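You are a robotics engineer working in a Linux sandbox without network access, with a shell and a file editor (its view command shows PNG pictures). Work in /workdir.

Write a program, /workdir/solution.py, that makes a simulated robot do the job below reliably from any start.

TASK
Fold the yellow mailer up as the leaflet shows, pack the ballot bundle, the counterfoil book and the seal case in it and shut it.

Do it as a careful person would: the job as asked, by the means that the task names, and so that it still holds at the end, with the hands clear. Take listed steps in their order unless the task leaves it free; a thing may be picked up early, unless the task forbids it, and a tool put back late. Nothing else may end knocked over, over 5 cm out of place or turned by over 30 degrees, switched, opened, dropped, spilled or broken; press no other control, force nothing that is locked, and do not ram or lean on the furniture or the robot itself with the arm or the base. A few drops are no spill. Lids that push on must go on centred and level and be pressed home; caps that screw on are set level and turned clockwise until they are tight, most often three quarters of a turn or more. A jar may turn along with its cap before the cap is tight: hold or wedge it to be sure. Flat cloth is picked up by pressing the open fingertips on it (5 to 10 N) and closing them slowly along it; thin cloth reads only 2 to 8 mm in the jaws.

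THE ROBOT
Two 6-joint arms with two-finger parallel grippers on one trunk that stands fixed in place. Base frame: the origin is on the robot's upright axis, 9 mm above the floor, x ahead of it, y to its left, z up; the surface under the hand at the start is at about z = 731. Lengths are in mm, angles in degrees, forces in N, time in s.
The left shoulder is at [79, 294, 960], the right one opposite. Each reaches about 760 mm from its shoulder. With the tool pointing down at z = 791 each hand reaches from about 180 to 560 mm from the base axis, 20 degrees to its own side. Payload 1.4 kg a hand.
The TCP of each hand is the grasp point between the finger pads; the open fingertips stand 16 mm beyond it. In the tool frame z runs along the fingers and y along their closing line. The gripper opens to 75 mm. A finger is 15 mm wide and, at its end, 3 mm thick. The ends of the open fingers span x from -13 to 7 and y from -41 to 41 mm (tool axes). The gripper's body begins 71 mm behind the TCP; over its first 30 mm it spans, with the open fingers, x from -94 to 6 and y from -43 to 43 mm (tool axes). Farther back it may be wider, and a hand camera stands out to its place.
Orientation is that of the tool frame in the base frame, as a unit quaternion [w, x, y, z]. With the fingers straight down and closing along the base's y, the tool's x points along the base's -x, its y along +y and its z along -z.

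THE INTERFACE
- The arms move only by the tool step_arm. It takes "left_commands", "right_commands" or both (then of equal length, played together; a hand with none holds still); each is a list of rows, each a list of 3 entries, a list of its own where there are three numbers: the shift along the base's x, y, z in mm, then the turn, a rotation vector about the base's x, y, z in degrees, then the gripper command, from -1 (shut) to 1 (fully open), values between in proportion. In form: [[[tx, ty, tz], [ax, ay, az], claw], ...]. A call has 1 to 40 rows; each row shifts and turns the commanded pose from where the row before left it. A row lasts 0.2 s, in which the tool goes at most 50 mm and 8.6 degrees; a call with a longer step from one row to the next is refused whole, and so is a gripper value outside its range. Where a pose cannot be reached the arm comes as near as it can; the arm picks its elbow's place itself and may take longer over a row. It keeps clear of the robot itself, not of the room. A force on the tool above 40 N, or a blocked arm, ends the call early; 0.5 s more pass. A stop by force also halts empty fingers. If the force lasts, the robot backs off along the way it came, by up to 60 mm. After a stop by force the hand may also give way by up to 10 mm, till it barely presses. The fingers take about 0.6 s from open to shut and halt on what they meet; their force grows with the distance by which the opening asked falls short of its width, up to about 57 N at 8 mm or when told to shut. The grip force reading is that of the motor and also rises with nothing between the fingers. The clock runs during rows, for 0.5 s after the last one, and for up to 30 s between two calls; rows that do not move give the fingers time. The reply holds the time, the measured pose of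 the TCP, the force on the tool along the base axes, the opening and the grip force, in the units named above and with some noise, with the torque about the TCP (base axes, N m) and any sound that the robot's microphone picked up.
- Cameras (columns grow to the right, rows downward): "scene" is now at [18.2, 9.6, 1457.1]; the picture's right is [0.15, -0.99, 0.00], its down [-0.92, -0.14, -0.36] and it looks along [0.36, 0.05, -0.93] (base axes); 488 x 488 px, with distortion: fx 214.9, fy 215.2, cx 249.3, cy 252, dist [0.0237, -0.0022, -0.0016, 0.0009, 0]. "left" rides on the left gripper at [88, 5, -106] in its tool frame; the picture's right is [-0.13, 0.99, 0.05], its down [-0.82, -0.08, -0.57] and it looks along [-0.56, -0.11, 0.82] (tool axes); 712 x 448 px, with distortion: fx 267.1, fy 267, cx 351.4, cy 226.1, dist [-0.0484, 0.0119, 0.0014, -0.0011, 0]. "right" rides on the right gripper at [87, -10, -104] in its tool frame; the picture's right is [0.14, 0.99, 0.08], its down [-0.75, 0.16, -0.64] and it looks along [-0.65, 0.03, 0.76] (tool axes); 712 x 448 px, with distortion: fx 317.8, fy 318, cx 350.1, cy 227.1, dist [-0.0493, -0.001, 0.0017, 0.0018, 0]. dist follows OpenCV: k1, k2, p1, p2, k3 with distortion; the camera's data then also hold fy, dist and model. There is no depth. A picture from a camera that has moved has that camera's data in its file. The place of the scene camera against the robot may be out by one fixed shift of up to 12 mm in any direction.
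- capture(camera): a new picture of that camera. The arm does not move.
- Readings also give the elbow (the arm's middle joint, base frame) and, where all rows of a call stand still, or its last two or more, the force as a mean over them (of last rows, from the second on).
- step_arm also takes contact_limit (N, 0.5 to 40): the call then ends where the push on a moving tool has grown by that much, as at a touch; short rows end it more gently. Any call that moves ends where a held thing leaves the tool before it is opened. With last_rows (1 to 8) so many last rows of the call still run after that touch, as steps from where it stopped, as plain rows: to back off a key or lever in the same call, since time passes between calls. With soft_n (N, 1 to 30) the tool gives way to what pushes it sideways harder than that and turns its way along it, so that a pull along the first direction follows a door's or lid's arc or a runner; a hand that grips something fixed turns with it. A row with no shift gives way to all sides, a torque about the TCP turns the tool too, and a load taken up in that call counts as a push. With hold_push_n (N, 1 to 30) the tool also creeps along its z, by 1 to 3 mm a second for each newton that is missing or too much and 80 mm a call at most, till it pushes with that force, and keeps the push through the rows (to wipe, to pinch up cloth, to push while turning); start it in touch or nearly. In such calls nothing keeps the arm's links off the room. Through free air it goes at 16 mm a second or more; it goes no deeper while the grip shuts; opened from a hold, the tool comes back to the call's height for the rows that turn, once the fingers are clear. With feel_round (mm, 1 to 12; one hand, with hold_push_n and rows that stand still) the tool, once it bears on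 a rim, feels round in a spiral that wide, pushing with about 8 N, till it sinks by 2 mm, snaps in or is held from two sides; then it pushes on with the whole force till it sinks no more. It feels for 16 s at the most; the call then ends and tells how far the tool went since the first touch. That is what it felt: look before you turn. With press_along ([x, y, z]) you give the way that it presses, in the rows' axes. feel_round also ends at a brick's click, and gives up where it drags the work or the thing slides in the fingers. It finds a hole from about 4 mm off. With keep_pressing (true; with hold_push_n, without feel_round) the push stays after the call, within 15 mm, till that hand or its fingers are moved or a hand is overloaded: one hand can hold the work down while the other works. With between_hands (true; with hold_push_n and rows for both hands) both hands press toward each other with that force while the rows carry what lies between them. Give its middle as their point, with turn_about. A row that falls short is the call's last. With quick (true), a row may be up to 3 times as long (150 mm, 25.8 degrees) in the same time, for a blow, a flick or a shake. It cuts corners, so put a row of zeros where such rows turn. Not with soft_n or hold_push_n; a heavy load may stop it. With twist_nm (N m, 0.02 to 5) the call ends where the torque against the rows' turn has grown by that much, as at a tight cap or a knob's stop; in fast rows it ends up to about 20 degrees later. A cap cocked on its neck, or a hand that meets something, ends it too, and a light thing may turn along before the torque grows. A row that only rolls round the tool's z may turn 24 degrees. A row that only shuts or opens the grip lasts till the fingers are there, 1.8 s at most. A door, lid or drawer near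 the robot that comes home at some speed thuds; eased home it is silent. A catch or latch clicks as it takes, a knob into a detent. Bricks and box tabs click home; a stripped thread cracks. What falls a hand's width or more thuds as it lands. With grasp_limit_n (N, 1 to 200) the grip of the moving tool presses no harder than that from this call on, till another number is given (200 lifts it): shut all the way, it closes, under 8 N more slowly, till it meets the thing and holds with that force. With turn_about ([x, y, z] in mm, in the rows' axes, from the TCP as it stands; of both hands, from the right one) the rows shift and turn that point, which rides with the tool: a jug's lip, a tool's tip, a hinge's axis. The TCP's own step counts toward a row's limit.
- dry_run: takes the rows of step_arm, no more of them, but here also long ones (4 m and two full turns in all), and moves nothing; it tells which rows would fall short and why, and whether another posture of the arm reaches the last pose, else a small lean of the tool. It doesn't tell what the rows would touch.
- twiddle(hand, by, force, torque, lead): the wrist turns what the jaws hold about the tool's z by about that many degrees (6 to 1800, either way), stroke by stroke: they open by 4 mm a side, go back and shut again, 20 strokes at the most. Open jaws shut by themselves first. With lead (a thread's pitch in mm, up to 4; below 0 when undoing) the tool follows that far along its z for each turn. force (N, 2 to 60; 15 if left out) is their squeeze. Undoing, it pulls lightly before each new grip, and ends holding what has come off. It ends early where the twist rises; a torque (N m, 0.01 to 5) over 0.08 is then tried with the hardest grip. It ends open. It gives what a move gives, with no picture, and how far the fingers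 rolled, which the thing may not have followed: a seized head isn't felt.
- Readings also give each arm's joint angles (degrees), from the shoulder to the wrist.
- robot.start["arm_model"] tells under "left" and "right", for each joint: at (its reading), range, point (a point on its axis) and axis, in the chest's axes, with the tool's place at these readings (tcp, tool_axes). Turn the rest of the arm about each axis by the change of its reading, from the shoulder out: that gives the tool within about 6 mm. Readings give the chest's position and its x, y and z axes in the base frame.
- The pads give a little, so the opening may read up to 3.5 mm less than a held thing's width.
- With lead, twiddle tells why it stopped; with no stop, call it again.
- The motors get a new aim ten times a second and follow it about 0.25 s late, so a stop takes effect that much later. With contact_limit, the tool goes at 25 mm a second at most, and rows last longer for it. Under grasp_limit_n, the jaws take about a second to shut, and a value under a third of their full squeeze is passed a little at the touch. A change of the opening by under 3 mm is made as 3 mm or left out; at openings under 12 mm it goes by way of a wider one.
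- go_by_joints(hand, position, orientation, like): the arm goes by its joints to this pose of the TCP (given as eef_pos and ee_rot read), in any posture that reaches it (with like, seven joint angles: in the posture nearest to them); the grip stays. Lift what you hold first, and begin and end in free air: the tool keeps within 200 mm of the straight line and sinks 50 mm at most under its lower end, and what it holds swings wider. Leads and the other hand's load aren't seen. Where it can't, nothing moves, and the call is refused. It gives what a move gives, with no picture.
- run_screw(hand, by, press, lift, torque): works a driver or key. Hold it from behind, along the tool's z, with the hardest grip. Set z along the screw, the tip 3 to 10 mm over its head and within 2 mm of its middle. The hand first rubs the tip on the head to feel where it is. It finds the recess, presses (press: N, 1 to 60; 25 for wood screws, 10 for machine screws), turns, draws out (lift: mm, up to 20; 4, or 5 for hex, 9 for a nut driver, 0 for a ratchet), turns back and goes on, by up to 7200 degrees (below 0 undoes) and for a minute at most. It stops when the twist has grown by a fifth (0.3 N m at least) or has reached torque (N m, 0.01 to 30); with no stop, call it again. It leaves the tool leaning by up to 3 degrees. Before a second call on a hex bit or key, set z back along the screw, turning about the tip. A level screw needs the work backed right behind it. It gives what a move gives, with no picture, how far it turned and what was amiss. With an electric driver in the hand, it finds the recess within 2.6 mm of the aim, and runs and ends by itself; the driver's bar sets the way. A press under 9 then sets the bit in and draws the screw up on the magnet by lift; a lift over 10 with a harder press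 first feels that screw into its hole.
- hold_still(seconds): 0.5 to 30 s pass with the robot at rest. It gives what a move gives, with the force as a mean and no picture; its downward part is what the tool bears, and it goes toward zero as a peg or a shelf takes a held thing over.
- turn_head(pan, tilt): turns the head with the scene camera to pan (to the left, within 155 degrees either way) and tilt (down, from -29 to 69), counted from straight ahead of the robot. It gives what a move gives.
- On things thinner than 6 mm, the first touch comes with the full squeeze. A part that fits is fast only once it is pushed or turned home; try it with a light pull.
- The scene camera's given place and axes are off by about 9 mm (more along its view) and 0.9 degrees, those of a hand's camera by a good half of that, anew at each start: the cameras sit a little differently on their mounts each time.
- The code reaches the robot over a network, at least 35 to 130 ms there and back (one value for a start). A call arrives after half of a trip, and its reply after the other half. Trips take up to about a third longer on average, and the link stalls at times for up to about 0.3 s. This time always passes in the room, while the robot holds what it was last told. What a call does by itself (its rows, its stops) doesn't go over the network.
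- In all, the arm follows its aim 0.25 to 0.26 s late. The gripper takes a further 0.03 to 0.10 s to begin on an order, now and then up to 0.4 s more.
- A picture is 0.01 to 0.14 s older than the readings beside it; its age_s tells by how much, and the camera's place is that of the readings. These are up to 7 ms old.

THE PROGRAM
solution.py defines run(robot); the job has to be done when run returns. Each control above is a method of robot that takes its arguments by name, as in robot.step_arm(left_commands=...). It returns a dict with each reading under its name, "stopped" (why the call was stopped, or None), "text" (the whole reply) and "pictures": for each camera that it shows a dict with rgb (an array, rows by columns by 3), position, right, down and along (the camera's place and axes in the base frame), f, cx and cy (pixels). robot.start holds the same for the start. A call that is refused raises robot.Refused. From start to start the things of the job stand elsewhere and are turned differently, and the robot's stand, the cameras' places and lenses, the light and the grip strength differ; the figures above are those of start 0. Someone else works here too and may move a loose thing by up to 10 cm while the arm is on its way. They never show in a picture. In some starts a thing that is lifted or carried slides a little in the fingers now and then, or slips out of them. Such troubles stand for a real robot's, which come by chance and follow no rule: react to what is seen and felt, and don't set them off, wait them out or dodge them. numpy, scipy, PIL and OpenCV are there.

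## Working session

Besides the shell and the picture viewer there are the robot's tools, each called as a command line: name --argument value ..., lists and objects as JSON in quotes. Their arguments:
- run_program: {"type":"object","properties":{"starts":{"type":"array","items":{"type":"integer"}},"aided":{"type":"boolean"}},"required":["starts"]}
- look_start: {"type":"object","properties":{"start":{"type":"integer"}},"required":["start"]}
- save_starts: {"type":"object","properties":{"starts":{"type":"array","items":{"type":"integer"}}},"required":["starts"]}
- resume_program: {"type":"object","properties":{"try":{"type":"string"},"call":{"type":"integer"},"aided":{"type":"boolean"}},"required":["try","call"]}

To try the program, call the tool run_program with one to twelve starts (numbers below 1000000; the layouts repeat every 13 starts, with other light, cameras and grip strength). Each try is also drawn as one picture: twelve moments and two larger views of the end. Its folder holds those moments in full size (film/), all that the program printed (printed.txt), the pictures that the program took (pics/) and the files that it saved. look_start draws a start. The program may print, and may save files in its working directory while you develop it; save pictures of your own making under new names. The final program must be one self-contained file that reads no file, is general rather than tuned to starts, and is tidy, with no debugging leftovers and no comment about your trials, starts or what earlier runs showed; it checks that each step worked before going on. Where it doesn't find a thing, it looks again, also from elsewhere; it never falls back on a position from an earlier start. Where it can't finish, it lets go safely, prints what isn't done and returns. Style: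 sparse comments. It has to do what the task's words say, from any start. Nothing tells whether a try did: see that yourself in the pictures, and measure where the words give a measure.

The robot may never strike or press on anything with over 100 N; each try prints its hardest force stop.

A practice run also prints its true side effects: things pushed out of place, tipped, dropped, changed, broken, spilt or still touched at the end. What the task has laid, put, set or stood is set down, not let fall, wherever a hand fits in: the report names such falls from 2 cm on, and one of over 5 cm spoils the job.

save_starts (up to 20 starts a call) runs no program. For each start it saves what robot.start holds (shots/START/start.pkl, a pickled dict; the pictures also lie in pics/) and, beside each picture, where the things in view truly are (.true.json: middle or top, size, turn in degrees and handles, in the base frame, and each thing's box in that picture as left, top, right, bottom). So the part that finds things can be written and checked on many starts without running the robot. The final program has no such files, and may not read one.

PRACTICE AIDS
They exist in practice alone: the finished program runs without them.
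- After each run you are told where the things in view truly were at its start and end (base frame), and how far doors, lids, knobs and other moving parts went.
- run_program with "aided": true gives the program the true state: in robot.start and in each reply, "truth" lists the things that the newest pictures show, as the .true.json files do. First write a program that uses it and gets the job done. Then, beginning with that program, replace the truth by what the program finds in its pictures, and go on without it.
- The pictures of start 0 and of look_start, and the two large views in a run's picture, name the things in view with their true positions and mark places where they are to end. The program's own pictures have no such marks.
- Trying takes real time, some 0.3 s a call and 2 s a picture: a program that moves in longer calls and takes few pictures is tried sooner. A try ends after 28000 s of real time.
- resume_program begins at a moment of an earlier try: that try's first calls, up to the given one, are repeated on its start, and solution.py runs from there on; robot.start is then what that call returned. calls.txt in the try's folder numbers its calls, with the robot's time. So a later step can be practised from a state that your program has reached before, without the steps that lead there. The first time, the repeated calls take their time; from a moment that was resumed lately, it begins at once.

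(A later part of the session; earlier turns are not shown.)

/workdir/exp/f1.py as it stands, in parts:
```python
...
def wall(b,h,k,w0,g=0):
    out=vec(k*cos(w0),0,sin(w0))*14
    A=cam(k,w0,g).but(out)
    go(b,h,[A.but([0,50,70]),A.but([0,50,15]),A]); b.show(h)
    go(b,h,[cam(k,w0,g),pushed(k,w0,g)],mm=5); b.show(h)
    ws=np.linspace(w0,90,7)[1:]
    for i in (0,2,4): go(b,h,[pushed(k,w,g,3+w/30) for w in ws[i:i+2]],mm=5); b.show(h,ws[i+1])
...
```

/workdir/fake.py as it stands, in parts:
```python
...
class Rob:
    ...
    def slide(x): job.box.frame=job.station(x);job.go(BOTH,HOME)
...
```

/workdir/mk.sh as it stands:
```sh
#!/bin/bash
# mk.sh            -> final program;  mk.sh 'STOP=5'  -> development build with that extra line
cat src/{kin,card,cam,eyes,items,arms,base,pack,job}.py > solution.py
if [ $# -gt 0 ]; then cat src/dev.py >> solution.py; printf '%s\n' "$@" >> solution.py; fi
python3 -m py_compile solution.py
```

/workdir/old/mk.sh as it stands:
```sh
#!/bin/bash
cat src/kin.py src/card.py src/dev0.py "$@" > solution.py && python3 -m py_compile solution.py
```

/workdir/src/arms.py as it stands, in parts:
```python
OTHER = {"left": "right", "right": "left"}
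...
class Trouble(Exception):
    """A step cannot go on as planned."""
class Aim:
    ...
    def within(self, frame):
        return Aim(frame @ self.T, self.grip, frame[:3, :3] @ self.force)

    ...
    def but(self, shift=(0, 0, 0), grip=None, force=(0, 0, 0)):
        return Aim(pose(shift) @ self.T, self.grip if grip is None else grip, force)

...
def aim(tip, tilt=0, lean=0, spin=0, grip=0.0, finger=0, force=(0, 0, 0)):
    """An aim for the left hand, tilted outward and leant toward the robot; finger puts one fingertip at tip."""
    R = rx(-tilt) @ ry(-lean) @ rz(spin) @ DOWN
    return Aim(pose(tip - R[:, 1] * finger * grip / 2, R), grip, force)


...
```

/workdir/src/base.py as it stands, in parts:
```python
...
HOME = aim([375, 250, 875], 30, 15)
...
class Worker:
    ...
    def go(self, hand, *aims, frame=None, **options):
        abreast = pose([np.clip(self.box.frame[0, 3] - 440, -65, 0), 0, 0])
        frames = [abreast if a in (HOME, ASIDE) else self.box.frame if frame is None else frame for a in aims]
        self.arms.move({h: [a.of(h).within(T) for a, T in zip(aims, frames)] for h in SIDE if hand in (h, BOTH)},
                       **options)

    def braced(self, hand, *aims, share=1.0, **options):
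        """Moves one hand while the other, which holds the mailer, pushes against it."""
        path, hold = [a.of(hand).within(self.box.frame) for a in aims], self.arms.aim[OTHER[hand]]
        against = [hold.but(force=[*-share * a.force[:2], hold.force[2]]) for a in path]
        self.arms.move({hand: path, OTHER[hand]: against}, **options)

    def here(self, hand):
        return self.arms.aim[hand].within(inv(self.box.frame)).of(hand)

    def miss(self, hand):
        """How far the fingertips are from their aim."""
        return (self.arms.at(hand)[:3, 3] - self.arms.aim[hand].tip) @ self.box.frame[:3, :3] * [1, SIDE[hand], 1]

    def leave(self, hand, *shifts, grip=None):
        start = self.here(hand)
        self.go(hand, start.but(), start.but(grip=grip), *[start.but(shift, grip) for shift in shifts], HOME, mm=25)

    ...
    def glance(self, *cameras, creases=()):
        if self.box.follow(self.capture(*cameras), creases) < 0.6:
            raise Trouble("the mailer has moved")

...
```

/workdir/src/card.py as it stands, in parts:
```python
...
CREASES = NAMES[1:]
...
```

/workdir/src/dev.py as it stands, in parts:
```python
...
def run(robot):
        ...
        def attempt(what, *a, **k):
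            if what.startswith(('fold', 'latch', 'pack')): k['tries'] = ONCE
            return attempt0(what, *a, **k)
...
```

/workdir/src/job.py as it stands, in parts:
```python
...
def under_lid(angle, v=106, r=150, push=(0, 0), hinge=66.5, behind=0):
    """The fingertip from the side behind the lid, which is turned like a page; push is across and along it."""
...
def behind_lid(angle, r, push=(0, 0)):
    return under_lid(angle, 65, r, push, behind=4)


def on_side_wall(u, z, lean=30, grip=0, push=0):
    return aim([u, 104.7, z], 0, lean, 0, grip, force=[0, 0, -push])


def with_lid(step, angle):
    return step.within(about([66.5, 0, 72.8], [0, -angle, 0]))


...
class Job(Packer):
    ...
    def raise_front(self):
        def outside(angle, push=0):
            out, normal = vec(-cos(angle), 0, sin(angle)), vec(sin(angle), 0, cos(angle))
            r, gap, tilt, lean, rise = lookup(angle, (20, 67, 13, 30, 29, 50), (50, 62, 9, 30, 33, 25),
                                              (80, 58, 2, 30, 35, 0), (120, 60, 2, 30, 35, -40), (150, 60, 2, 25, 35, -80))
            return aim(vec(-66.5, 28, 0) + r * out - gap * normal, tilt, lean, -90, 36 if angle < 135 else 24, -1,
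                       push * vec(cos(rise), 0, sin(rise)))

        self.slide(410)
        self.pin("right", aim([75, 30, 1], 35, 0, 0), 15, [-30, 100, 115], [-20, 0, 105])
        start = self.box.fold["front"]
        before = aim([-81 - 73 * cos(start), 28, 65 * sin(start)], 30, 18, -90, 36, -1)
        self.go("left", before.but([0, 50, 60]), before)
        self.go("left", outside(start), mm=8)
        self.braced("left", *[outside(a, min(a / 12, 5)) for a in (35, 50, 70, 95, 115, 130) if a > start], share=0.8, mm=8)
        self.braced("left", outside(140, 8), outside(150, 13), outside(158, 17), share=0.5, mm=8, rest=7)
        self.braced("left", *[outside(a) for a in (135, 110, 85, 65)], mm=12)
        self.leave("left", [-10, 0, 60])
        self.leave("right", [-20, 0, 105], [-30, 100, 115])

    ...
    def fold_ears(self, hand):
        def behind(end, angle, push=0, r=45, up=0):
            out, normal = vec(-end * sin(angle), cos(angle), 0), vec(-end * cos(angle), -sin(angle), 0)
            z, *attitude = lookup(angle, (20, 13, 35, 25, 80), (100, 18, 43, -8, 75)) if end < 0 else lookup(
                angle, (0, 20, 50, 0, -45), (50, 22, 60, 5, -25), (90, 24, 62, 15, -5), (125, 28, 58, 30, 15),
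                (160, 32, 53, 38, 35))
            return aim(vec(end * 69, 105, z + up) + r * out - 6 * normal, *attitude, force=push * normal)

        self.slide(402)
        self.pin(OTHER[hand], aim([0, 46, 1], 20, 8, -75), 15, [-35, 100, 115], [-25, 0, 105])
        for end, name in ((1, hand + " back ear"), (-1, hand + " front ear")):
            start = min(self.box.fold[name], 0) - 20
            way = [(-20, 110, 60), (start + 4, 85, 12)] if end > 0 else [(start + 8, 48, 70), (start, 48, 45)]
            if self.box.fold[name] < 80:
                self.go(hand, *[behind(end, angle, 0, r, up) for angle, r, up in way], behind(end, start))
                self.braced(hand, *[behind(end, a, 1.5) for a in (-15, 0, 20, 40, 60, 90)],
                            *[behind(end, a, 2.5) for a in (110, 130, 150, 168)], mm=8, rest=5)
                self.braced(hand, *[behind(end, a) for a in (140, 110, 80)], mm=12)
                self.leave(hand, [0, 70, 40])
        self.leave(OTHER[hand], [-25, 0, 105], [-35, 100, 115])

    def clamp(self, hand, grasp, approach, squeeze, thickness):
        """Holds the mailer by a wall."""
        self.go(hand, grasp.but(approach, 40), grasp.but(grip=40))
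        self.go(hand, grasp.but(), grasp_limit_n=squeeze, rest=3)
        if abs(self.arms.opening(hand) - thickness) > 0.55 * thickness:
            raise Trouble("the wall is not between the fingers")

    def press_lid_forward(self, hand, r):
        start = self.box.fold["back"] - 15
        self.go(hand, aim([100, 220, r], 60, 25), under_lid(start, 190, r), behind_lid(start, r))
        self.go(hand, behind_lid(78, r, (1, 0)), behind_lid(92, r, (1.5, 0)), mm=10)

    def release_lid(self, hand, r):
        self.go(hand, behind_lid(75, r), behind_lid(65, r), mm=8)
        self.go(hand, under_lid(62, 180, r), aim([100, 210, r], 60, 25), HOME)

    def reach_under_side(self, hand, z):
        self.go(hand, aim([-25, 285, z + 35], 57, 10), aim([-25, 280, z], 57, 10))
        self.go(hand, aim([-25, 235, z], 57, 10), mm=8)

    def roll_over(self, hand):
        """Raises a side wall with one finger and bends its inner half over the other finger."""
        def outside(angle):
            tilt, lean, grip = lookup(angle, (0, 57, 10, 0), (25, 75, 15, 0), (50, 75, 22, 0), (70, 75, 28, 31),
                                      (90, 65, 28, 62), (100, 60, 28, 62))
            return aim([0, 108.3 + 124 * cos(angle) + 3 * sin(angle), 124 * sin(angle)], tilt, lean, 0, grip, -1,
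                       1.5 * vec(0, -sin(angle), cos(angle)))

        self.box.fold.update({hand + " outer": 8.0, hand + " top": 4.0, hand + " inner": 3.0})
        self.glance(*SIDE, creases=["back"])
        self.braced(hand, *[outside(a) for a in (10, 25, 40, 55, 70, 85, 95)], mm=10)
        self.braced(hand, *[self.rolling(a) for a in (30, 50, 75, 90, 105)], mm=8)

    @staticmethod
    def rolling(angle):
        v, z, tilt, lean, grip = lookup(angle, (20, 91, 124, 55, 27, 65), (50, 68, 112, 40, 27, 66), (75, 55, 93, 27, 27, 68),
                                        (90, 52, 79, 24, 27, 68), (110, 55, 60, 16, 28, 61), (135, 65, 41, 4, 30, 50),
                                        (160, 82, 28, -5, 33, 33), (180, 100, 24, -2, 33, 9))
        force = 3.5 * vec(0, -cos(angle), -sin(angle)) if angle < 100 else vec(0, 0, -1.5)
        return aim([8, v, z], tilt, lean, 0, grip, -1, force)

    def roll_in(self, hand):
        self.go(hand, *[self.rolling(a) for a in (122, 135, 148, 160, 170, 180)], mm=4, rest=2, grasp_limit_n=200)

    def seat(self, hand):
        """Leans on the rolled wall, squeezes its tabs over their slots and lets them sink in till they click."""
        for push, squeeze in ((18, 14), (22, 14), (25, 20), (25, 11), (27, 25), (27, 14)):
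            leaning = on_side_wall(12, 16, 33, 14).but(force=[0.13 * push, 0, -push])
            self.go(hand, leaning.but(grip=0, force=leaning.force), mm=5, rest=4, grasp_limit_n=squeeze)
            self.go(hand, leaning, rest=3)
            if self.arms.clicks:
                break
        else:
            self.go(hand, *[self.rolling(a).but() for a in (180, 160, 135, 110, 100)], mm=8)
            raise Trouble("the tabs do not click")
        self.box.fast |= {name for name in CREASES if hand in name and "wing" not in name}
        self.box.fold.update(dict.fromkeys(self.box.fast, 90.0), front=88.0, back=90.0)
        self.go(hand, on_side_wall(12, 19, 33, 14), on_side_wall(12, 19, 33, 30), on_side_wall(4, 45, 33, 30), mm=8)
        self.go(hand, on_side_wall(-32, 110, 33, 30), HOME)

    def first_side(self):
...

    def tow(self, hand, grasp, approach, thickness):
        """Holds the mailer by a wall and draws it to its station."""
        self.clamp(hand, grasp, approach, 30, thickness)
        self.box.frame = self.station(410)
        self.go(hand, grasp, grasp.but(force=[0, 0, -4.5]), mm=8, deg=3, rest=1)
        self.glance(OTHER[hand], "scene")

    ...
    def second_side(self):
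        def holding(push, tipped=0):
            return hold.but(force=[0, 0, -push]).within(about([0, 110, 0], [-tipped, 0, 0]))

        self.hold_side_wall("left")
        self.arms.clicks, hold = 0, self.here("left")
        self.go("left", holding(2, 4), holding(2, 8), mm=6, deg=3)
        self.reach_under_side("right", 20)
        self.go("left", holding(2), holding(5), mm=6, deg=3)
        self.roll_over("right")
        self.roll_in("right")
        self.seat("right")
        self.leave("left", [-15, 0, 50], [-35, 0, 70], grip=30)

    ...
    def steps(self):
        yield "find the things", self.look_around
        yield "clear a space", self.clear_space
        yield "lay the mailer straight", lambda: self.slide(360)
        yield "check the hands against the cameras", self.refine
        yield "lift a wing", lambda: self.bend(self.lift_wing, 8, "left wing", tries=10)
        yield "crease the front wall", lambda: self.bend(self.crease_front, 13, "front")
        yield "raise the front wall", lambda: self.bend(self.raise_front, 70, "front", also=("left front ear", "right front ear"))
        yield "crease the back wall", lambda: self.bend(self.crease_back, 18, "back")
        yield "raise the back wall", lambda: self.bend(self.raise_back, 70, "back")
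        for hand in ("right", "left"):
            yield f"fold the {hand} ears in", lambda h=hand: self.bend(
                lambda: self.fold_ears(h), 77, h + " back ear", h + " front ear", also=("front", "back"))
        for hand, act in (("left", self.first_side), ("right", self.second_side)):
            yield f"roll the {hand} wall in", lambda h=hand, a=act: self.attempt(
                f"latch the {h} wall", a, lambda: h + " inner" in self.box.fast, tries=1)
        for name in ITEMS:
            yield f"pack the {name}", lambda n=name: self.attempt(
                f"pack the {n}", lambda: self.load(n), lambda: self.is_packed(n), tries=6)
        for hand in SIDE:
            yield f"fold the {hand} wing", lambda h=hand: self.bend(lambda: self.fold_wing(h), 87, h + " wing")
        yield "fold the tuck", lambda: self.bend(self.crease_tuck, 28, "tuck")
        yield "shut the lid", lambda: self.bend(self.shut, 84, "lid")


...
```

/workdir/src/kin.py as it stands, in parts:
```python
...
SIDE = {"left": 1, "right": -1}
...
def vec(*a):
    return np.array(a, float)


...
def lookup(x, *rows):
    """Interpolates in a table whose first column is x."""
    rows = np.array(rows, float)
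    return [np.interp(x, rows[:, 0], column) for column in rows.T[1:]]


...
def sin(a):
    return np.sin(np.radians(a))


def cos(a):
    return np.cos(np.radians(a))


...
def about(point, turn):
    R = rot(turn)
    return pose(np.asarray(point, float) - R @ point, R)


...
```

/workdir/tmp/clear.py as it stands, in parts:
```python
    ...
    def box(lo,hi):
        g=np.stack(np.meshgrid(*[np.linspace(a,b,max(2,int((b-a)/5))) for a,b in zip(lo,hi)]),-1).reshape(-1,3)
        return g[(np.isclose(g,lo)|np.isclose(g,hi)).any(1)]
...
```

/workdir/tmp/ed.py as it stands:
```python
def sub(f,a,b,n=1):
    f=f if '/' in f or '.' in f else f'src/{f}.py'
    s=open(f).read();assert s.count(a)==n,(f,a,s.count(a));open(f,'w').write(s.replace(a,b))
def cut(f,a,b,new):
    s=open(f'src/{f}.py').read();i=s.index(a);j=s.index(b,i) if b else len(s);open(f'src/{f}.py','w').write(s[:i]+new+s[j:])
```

```bash
cd /workdir && cat tmp/clear.py | head -30; cat > tmp/e.py <<'EOF'
exec(open('tmp/ed.py').read())
cut('job','    def roll_over(self, hand):','    def tow(self','''    def roll_over(self, hand):
        """Raises a side wall with one finger and bends its inner half over the other finger."""
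        def outside(angle):
            tilt, lean, grip = lookup(angle, (0, 57, 10, 0), (25, 75, 15, 0), (50, 75, 22, 0), (70, 75, 28, 31),
                                      (90, 65, 28, 62), (100, 60, 28, 62))
            return aim([0, 108.3 + 124 * cos(angle) + 3 * sin(angle), 124 * sin(angle)], tilt, lean, 0, grip, -1,
                       1.5 * vec(0, -sin(angle), cos(angle)))

        if self.is_flat(hand):
            self.box.fold.update(zip(side_creases(hand), (8.0, 4.0, 3.0)))
            self.glance(*SIDE, creases=["back"])
            self.braced(hand, *[outside(a) for a in (10, 25, 40, 55, 70, 85, 95)], mm=10)
            self.braced(hand, *[rolling(a) for a in (30, 50, 75, 90, 105)], mm=8)
        else:
            way = [rolling(75).but().within(about([0, 108.3, 0], [-a, 0, 0])) for a in (48, 32, 16, 0)]
            self.go(hand, way[0].but([-20, 70, 25]), way[0])
            self.braced(hand, *way, rolling(90), rolling(105), mm=8)
        self.box.fold.update(zip(side_creases(hand), (90.0, 48.0, 57.0)))

    def is_flat(self, hand):
        return sum(self.box.fold[crease] for crease in side_creases(hand)) < 80

    def roll_in(self, hand):
        """While the first wall goes down, the other hand keeps the back wall upright."""
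        if not self.box.fast:
            self.press_lid_forward(OTHER[hand], 130)
        self.go(hand, *[rolling(a) for a in (105, 122, 135, 148, 160, 170, 180)], mm=4, rest=2, grasp_limit_n=200)
        if not self.box.fast:
            self.release_lid(OTHER[hand], 130)

    def seat(self, hand):
        """Leans on the rolled wall, squeezes its tabs over their slots and lets them sink in till they click."""
        def astride(grip, push=0, z=11):
            return on_side_wall(12, z, 33, grip).but(force=[0.13 * push, 0, -push])

        self.go(hand, astride(15, z=24), rest=2)
        self.go(hand, astride(15), mm=3)
        for push, squeeze in ((16, 14), (19, 14), (22, 20), (22, 11)):
            self.go(hand, astride(15, push), rest=1)
            self.go(hand, astride(0, push), rest=4, grasp_limit_n=squeeze)
            self.go(hand, astride(15, push), rest=3)
            if self.arms.clicks > 1:
                return

    def latch(self, hand):
        for _ in range(3):
            with suppress(Trouble):
                self.roll_in(hand)
                self.seat(hand)
            if self.arms.clicks:
                break
            self.go(hand, self.here(hand).but(), *[rolling(a).but() for a in (170, 160, 135, 110, 90)], mm=8)
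        else:
            self.go(hand, rolling(75).but(), rolling(75).but().within(about([0, 108.3, 0], [-45, 0, 0])), mm=8)
            raise Trouble("the tabs do not click")
        self.box.fast |= {name for name in CREASES if hand in name and "wing" not in name}
        self.box.fold.update(dict.fromkeys(self.box.fast, 90.0), front=88.0, back=90.0)
        self.go(hand, on_side_wall(12, 19, 33, 15), on_side_wall(12, 19, 33, 30), on_side_wall(4, 45, 33, 30), mm=8)
        self.go(hand, on_side_wall(-32, 110, 33, 30), HOME)

    def first_side(self):
        def on_front_wall(angle, push=0, tipped=0):
            step = aim([-66.5, 65, 45], 30, 0, -90, force=[0, 0, -push])
            return step.within(about([66.5, 0, 0], [0, tipped, 0]) @ about([-66.5, 0, 0], [0, angle - 90, 0]))

        if self.is_flat("left"):
            self.slide(408)
        self.arms.clicks = 0
        self.clamp("right", on_front_wall(self.box.fold["front"]), [-5, 0, 60], 20, 3)
        self.go("right", on_front_wall(80, 6), on_front_wall(96, 8), on_front_wall(88, 8), mm=6)
        self.box.fold["front"] = 88.0
        self.press_lid_forward("left", 100)
        self.release_lid("left", 100)
        if self.is_flat("left"):
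            self.go("right", on_front_wall(88), on_front_wall(88, -1, 6), on_front_wall(88, -1, 13), mm=6)
            self.reach_under_side("left", 4)
            self.go("right", on_front_wall(88), on_front_wall(88, 8), mm=6)
        self.roll_over("left")
        self.leave("right", [0, 0, 70], grip=40)
        self.latch("left")

''')
sub('job','''        self.go("left", holding(2, 4), holding(2, 8), mm=6, deg=3)
        self.reach_under_side("right", 20)
        self.go("left", holding(2), holding(5), mm=6, deg=3)
        self.roll_over("right")
        self.roll_in("right")
        self.seat("right")
''','''        if self.is_flat("right"):
            self.go("left", holding(2, 4), holding(2, 8), mm=6, deg=3)
            self.reach_under_side("right", 20)
            self.go("left", holding(2), holding(5), mm=6, deg=3)
        self.roll_over("right")
        self.latch("right")
''')
sub('job','''def with_lid(step''','''def rolling(angle):
    """One finger turns the inner wall down by this angle while the other backs the outer wall."""
    v, z, tilt, lean, grip = lookup(angle, (20, 91, 124, 55, 27, 65), (50, 68, 112, 40, 27, 66), (75, 55, 93, 27, 27, 68),
                                    (90, 52, 79, 24, 27, 68), (110, 55, 60, 16, 28, 61), (135, 65, 41, 4, 30, 50),
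                                    (160, 82, 28, -5, 33, 33), (180, 100, 24, -2, 33, 9))
    force = 3.5 * vec(0, -cos(angle), -sin(angle)) if angle < 100 else vec(0, 0, -1.5)
    return aim([8, v, z], tilt, lean, 0, grip, -1, force)


def side_creases(hand):
    return hand + " outer", hand + " top", hand + " inner"


def with_lid(step''')
sub('job','''lambda: h + " inner" in self.box.fast, tries=1)''','''lambda: h + " inner" in self.box.fast, "front", "back", *side_creases(h))''')
sub('job','self.slide(402)','self.slide(408)')
sub('job','''        self.braced("left", outside(140, 8)''','''        if self.miss("left")[2] < -18:
            raise Trouble("the finger has slid down the wall")
        self.braced("left", outside(140, 8)''')
sub('dev',"('fold', 'latch', 'pack')","('fold', 'latch', 'pack')")
EOF
python3 tmp/e.py && ./mk.sh && python3 fake.py 'check(0,("fold_ears","first_side","second_side"),card=True)' | cut -c1-250 | head -30
```

```text
def hand_cloud(grip):
    parts={}
    F=[]
    for z in np.arange(16,-63,-4.):
        x0=np.interp(-z,[-16,25,42,52],[-7,-45,-70,-98]);t=np.interp(-z,[-16,50],[3,25]);i=np.interp(-z,[-16,50],[0,4])
        for s in(1,-1):
            for x in np.linspace(x0,5,max(2,int((5-x0)/5))): F+=[(x,s*(grip/2+i),z),(x,s*(grip/2+t),z)]
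            for y in np.linspace(i,t,5): F+=[(x0,s*(grip/2+y),z),(5,s*(grip/2+y),z)]
    F=np.array(F);parts['tip']=F[F[:,2]>0];parts['finger']=F[F[:,2]<=0]
    def box(lo,hi):
        g=np.stack(np.meshgrid(*[np.linspace(a,b,max(2,int((b-a)/5))) for a,b in zip(lo,hi)]),-1).reshape(-1,3)
        return g[(np.isclose(g,lo)|np.isclose(g,hi)).any(1)]
    parts['plate']=box([-96,-43,-80],[6,43,-62])
    parts['motor']=np.array([(-44+30*cos(a),30*sin(a),z) for a in range(0,360,15) for z in range(-200,-80,8)])
    parts['cam']=np.vstack([box([78,-22,-135],[112,22,-100]),box([-14,-10,-122],[80,10,-112])])
    return parts
_hc={}
def panel_dist(P,poly):
    a=poly[:,:2];d=np.roll(a,-1,0)-a;w=P[:,None,:2]-a
    t=np.clip((w*d).sum(-1)/(d*d).sum(-1),0,1);e=np.linalg.norm(w-t[...,None]*d,axis=-1).min(1)
    cross=((a[:,1]>P[:,None,1])!=((a+d)[:,1]>P[:,None,1]))&(w[...,0]<d[:,0]*w[...,1]/np.where(d[:,1]==0,1,d[:,1]))
    return np.hypot(np.where(cross.sum(1)%2==1,0,e),P[:,2])-1.5
def clearance(T,grip,angles,skip=(),under=12):
    g=int(round(grip/5)*5)
    if g not in _hc: _hc[g]=hand_cloud(g)
    out={}
    for n,F in zip(NAMES,folded(np.eye(4),angles)):
        if n in skip: continue
        M=inv(F)@T@pose(-TIP)
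        for k,C in _hc[g].items():
0 fold_earsr/fold_ears:15 {'r plate/right wing': 3, 'r plate/right inner': 4, 'r plate/right top': 5}
0 fold_earsr/fold_ears:14 {'r q3': 5}
0 fold_earsr/fold_ears:17 {'r plate/right inner': 4}
0 fold_earsl/fold_ears:14 {'l q3': 5}
0 fold_earsl/fold_ears:15 {'l plate/left inner': 4, 'l plate/left top': 5}
0 fold_earsl/fold_ears:17 {'l plate/left inner': 4}
0 first_side/press_lid_forward:3 {'l finger/lid': -1, 'l finger/left wing': -1, 'l plate/left wing': -1, 'l tip/lid': -1, 'l motor/left wing': 4, 'r finger/right wing': -1, 'r plate/right wing': -1, 'r finger/lid': -1, 'r tip/lid': -1, 'r motor/right
0 first_side/release_lid:1 {'l tip/lid': -1, 'l finger/lid': -1, 'l finger/left wing': -1, 'l plate/left wing': -1, 'r tip/lid': -1, 'r finger/lid': -1, 'r finger/right wing': -1, 'r plate/right wing': -1, 'r motor/right wing': 1}
0 first_side/roll_over:12 {'l finger/left wing': -1}
0 first_side/press_lid_forward:2 {'r plate/right wing': 0}
0 first_side/roll_in:4 {'l finger/left wing': -1}
0 first_side/latch:13 {'l finger/left wing': -1, 'l plate/left wing': -1}
0 second_side/clamp:3 {'l tip/left outer': 5, 'l finger/left outer': 6, 'l tip/left inner': 5}
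0 second_side/roll_over:12 {'r finger/right wing': 1, 'r finger/lid': 1, 'r finger/tuck': 2}
0 second_side/roll_in:4 {'r finger/lid': 3, 'r finger/right wing': 3}
0 second_side/leave:2 {'l tip/left front ear': 6, 'l tip/left outer': 2, 'l finger/left outer': 3, 'l tip/left inner': 3, 'l finger/left inner': 4}
```

```bash
cd /workdir && python3 fake.py '
for r,wing in ((100,21),(100,10),(130,0)):
  for back in (55,62,70,78,85):
    A=dict.fromkeys(CREASES,0.);A.update({"back":back,"left wing":wing,"front":85,"left back ear":90,"left front ear":90})
    for d in (15,20,25,30):
        W={};P=[aim([100, 220, r], 60, 25), under_lid(back-d, 190, r), behind_lid(back-d, r)]
        for a,b in zip(P,P[1:]):
            for s in np.linspace(0,1,12):
                for c,x in clearance(a.toward(b,s).T,0,A,(),14).items(): W[c]=min(W.get(c,99),round(x))
        builtins.print(r,wing,back,d,W)
' | cut -c1-160 | awk 'NR%1==0' | head -64
```

```text
100 21 55 15 {'finger/left wing': 1, 'plate/left wing': -1, 'finger/lid': 4}
100 21 55 20 {'plate/left wing': -1, 'finger/left wing': 8, 'finger/lid': 11}
100 21 55 25 {'plate/left wing': 1, 'finger/left wing': 12}
100 21 55 30 {'plate/left wing': 3}
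100 21 62 15 {'plate/left wing': -1, 'finger/left wing': 3, 'finger/lid': 5}
100 21 62 20 {'plate/left wing': 2, 'finger/lid': 12, 'finger/left wing': 11}
100 21 62 25 {'plate/left wing': 9}
100 21 62 30 {'plate/left wing': 13}
100 21 70 15 {'plate/left wing': 0, 'finger/left wing': 6, 'finger/lid': 7}
100 21 70 20 {'plate/left wing': 7, 'finger/left wing': 14}
100 21 70 25 {}
100 21 70 30 {}
100 21 78 15 {'plate/left wing': 6, 'finger/lid': 9, 'finger/left wing': 9}
100 21 78 20 {'plate/left wing': 14}
100 21 78 25 {}
100 21 78 30 {}
100 21 85 15 {'finger/lid': 12, 'finger/left wing': 12, 'plate/left wing': 11}
100 21 85 20 {}
100 21 85 25 {}
100 21 85 30 {}
100 10 55 15 {'finger/left wing': -1, 'plate/left wing': -1, 'finger/lid': 4}
100 10 55 20 {'finger/left wing': 2, 'plate/left wing': -1, 'finger/lid': 11}
100 10 55 25 {'plate/left wing': -1, 'finger/left wing': 7}
100 10 55 30 {'plate/left wing': -1, 'finger/left wing': 10}
100 10 62 15 {'finger/left wing': -1, 'plate/left wing': -1, 'finger/lid': 5}
100 10 62 20 {'finger/left wing': 5, 'plate/left wing': -1, 'finger/lid': 12}
100 10 62 25 {'plate/left wing': 0, 'finger/left wing': 12}
100 10 62 30 {'plate/left wing': 5}
100 10 70 15 {'finger/left wing': 0, 'plate/left wing': -1, 'finger/lid': 7}
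100 10 70 20 {'plate/left wing': -1, 'finger/left wing': 8}
100 10 70 25 {'plate/left wing': 6}
100 10 70 30 {'plate/left wing': 13}
100 10 78 15 {'finger/left wing': 4, 'plate/left wing': -1, 'finger/lid': 9}
100 10 78 20 {'plate/left wing': 6, 'finger/left wing': 12}
100 10 78 25 {'plate/left wing': 13}
100 10 78 30 {}
100 10 85 15 {'finger/left wing': 8, 'plate/left wing': 4, 'finger/lid': 12}
100 10 85 20 {'plate/left wing': 12}
100 10 85 25 {}
100 10 85 30 {}
130 0 55 15 {'finger/left wing': -1, 'plate/left wing': -1, 'finger/lid': 11, 'motor/left wing': 13}
130 0 55 20 {'finger/left wing': 6, 'plate/left wing': -1}
130 0 55 25 {'plate/left wing': -1}
130 0 55 30 {'plate/left wing': 7}
130 0 62 15 {'finger/left wing': -1, 'plate/left wing': -1, 'finger/lid': 12}
130 0 62 20 {'finger/left wing': 8, 'plate/left wing': -1}
130 0 62 25 {'plate/left wing': 4}
130 0 62 30 {'plate/left wing': 13}
130 0 70 15 {'finger/left wing': 1, 'plate/left wing': -1}
130 0 70 20 {'finger/left wing': 12, 'plate/left wing': -1}
130 0 70 25 {'plate/left wing': 9}
130 0 70 30 {}
130 0 78 15 {'finger/left wing': 5, 'plate/left wing': -1}
130 0 78 20 {'plate/left wing': 6}
130 0 78 25 {}
130 0 78 30 {}
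130 0 85 15 {'finger/left wing': 10, 'plate/left wing': 3}
130 0 85 20 {'plate/left wing': 13}
130 0 85 25 {}
130 0 85 30 {}
```

```bash
cd /workdir && cat > tmp/e.py <<'EOF'
exec(open('tmp/ed.py').read())
sub('job','start = self.box.fold["back"] - 15','start = self.box.fold["back"] - 27')
sub('job','behind_lid(65, r), mm=8','behind_lid(58, r), mm=8')
sub('job','under_lid(62, 180, r)','under_lid(55, 180, r)')
EOF
python3 tmp/e.py && ./mk.sh 'ONCE=3' && cat v.sh
```

```text
#!/bin/bash
# v.sh run-prefix : only results
for d in runs/$1*; do echo "## $d"; grep "^!!\|^FAILED\|^END\|^DONE\|>>\| see .*=\|Error" $d/out.txt | cut -c1-${W:-150}; done
```

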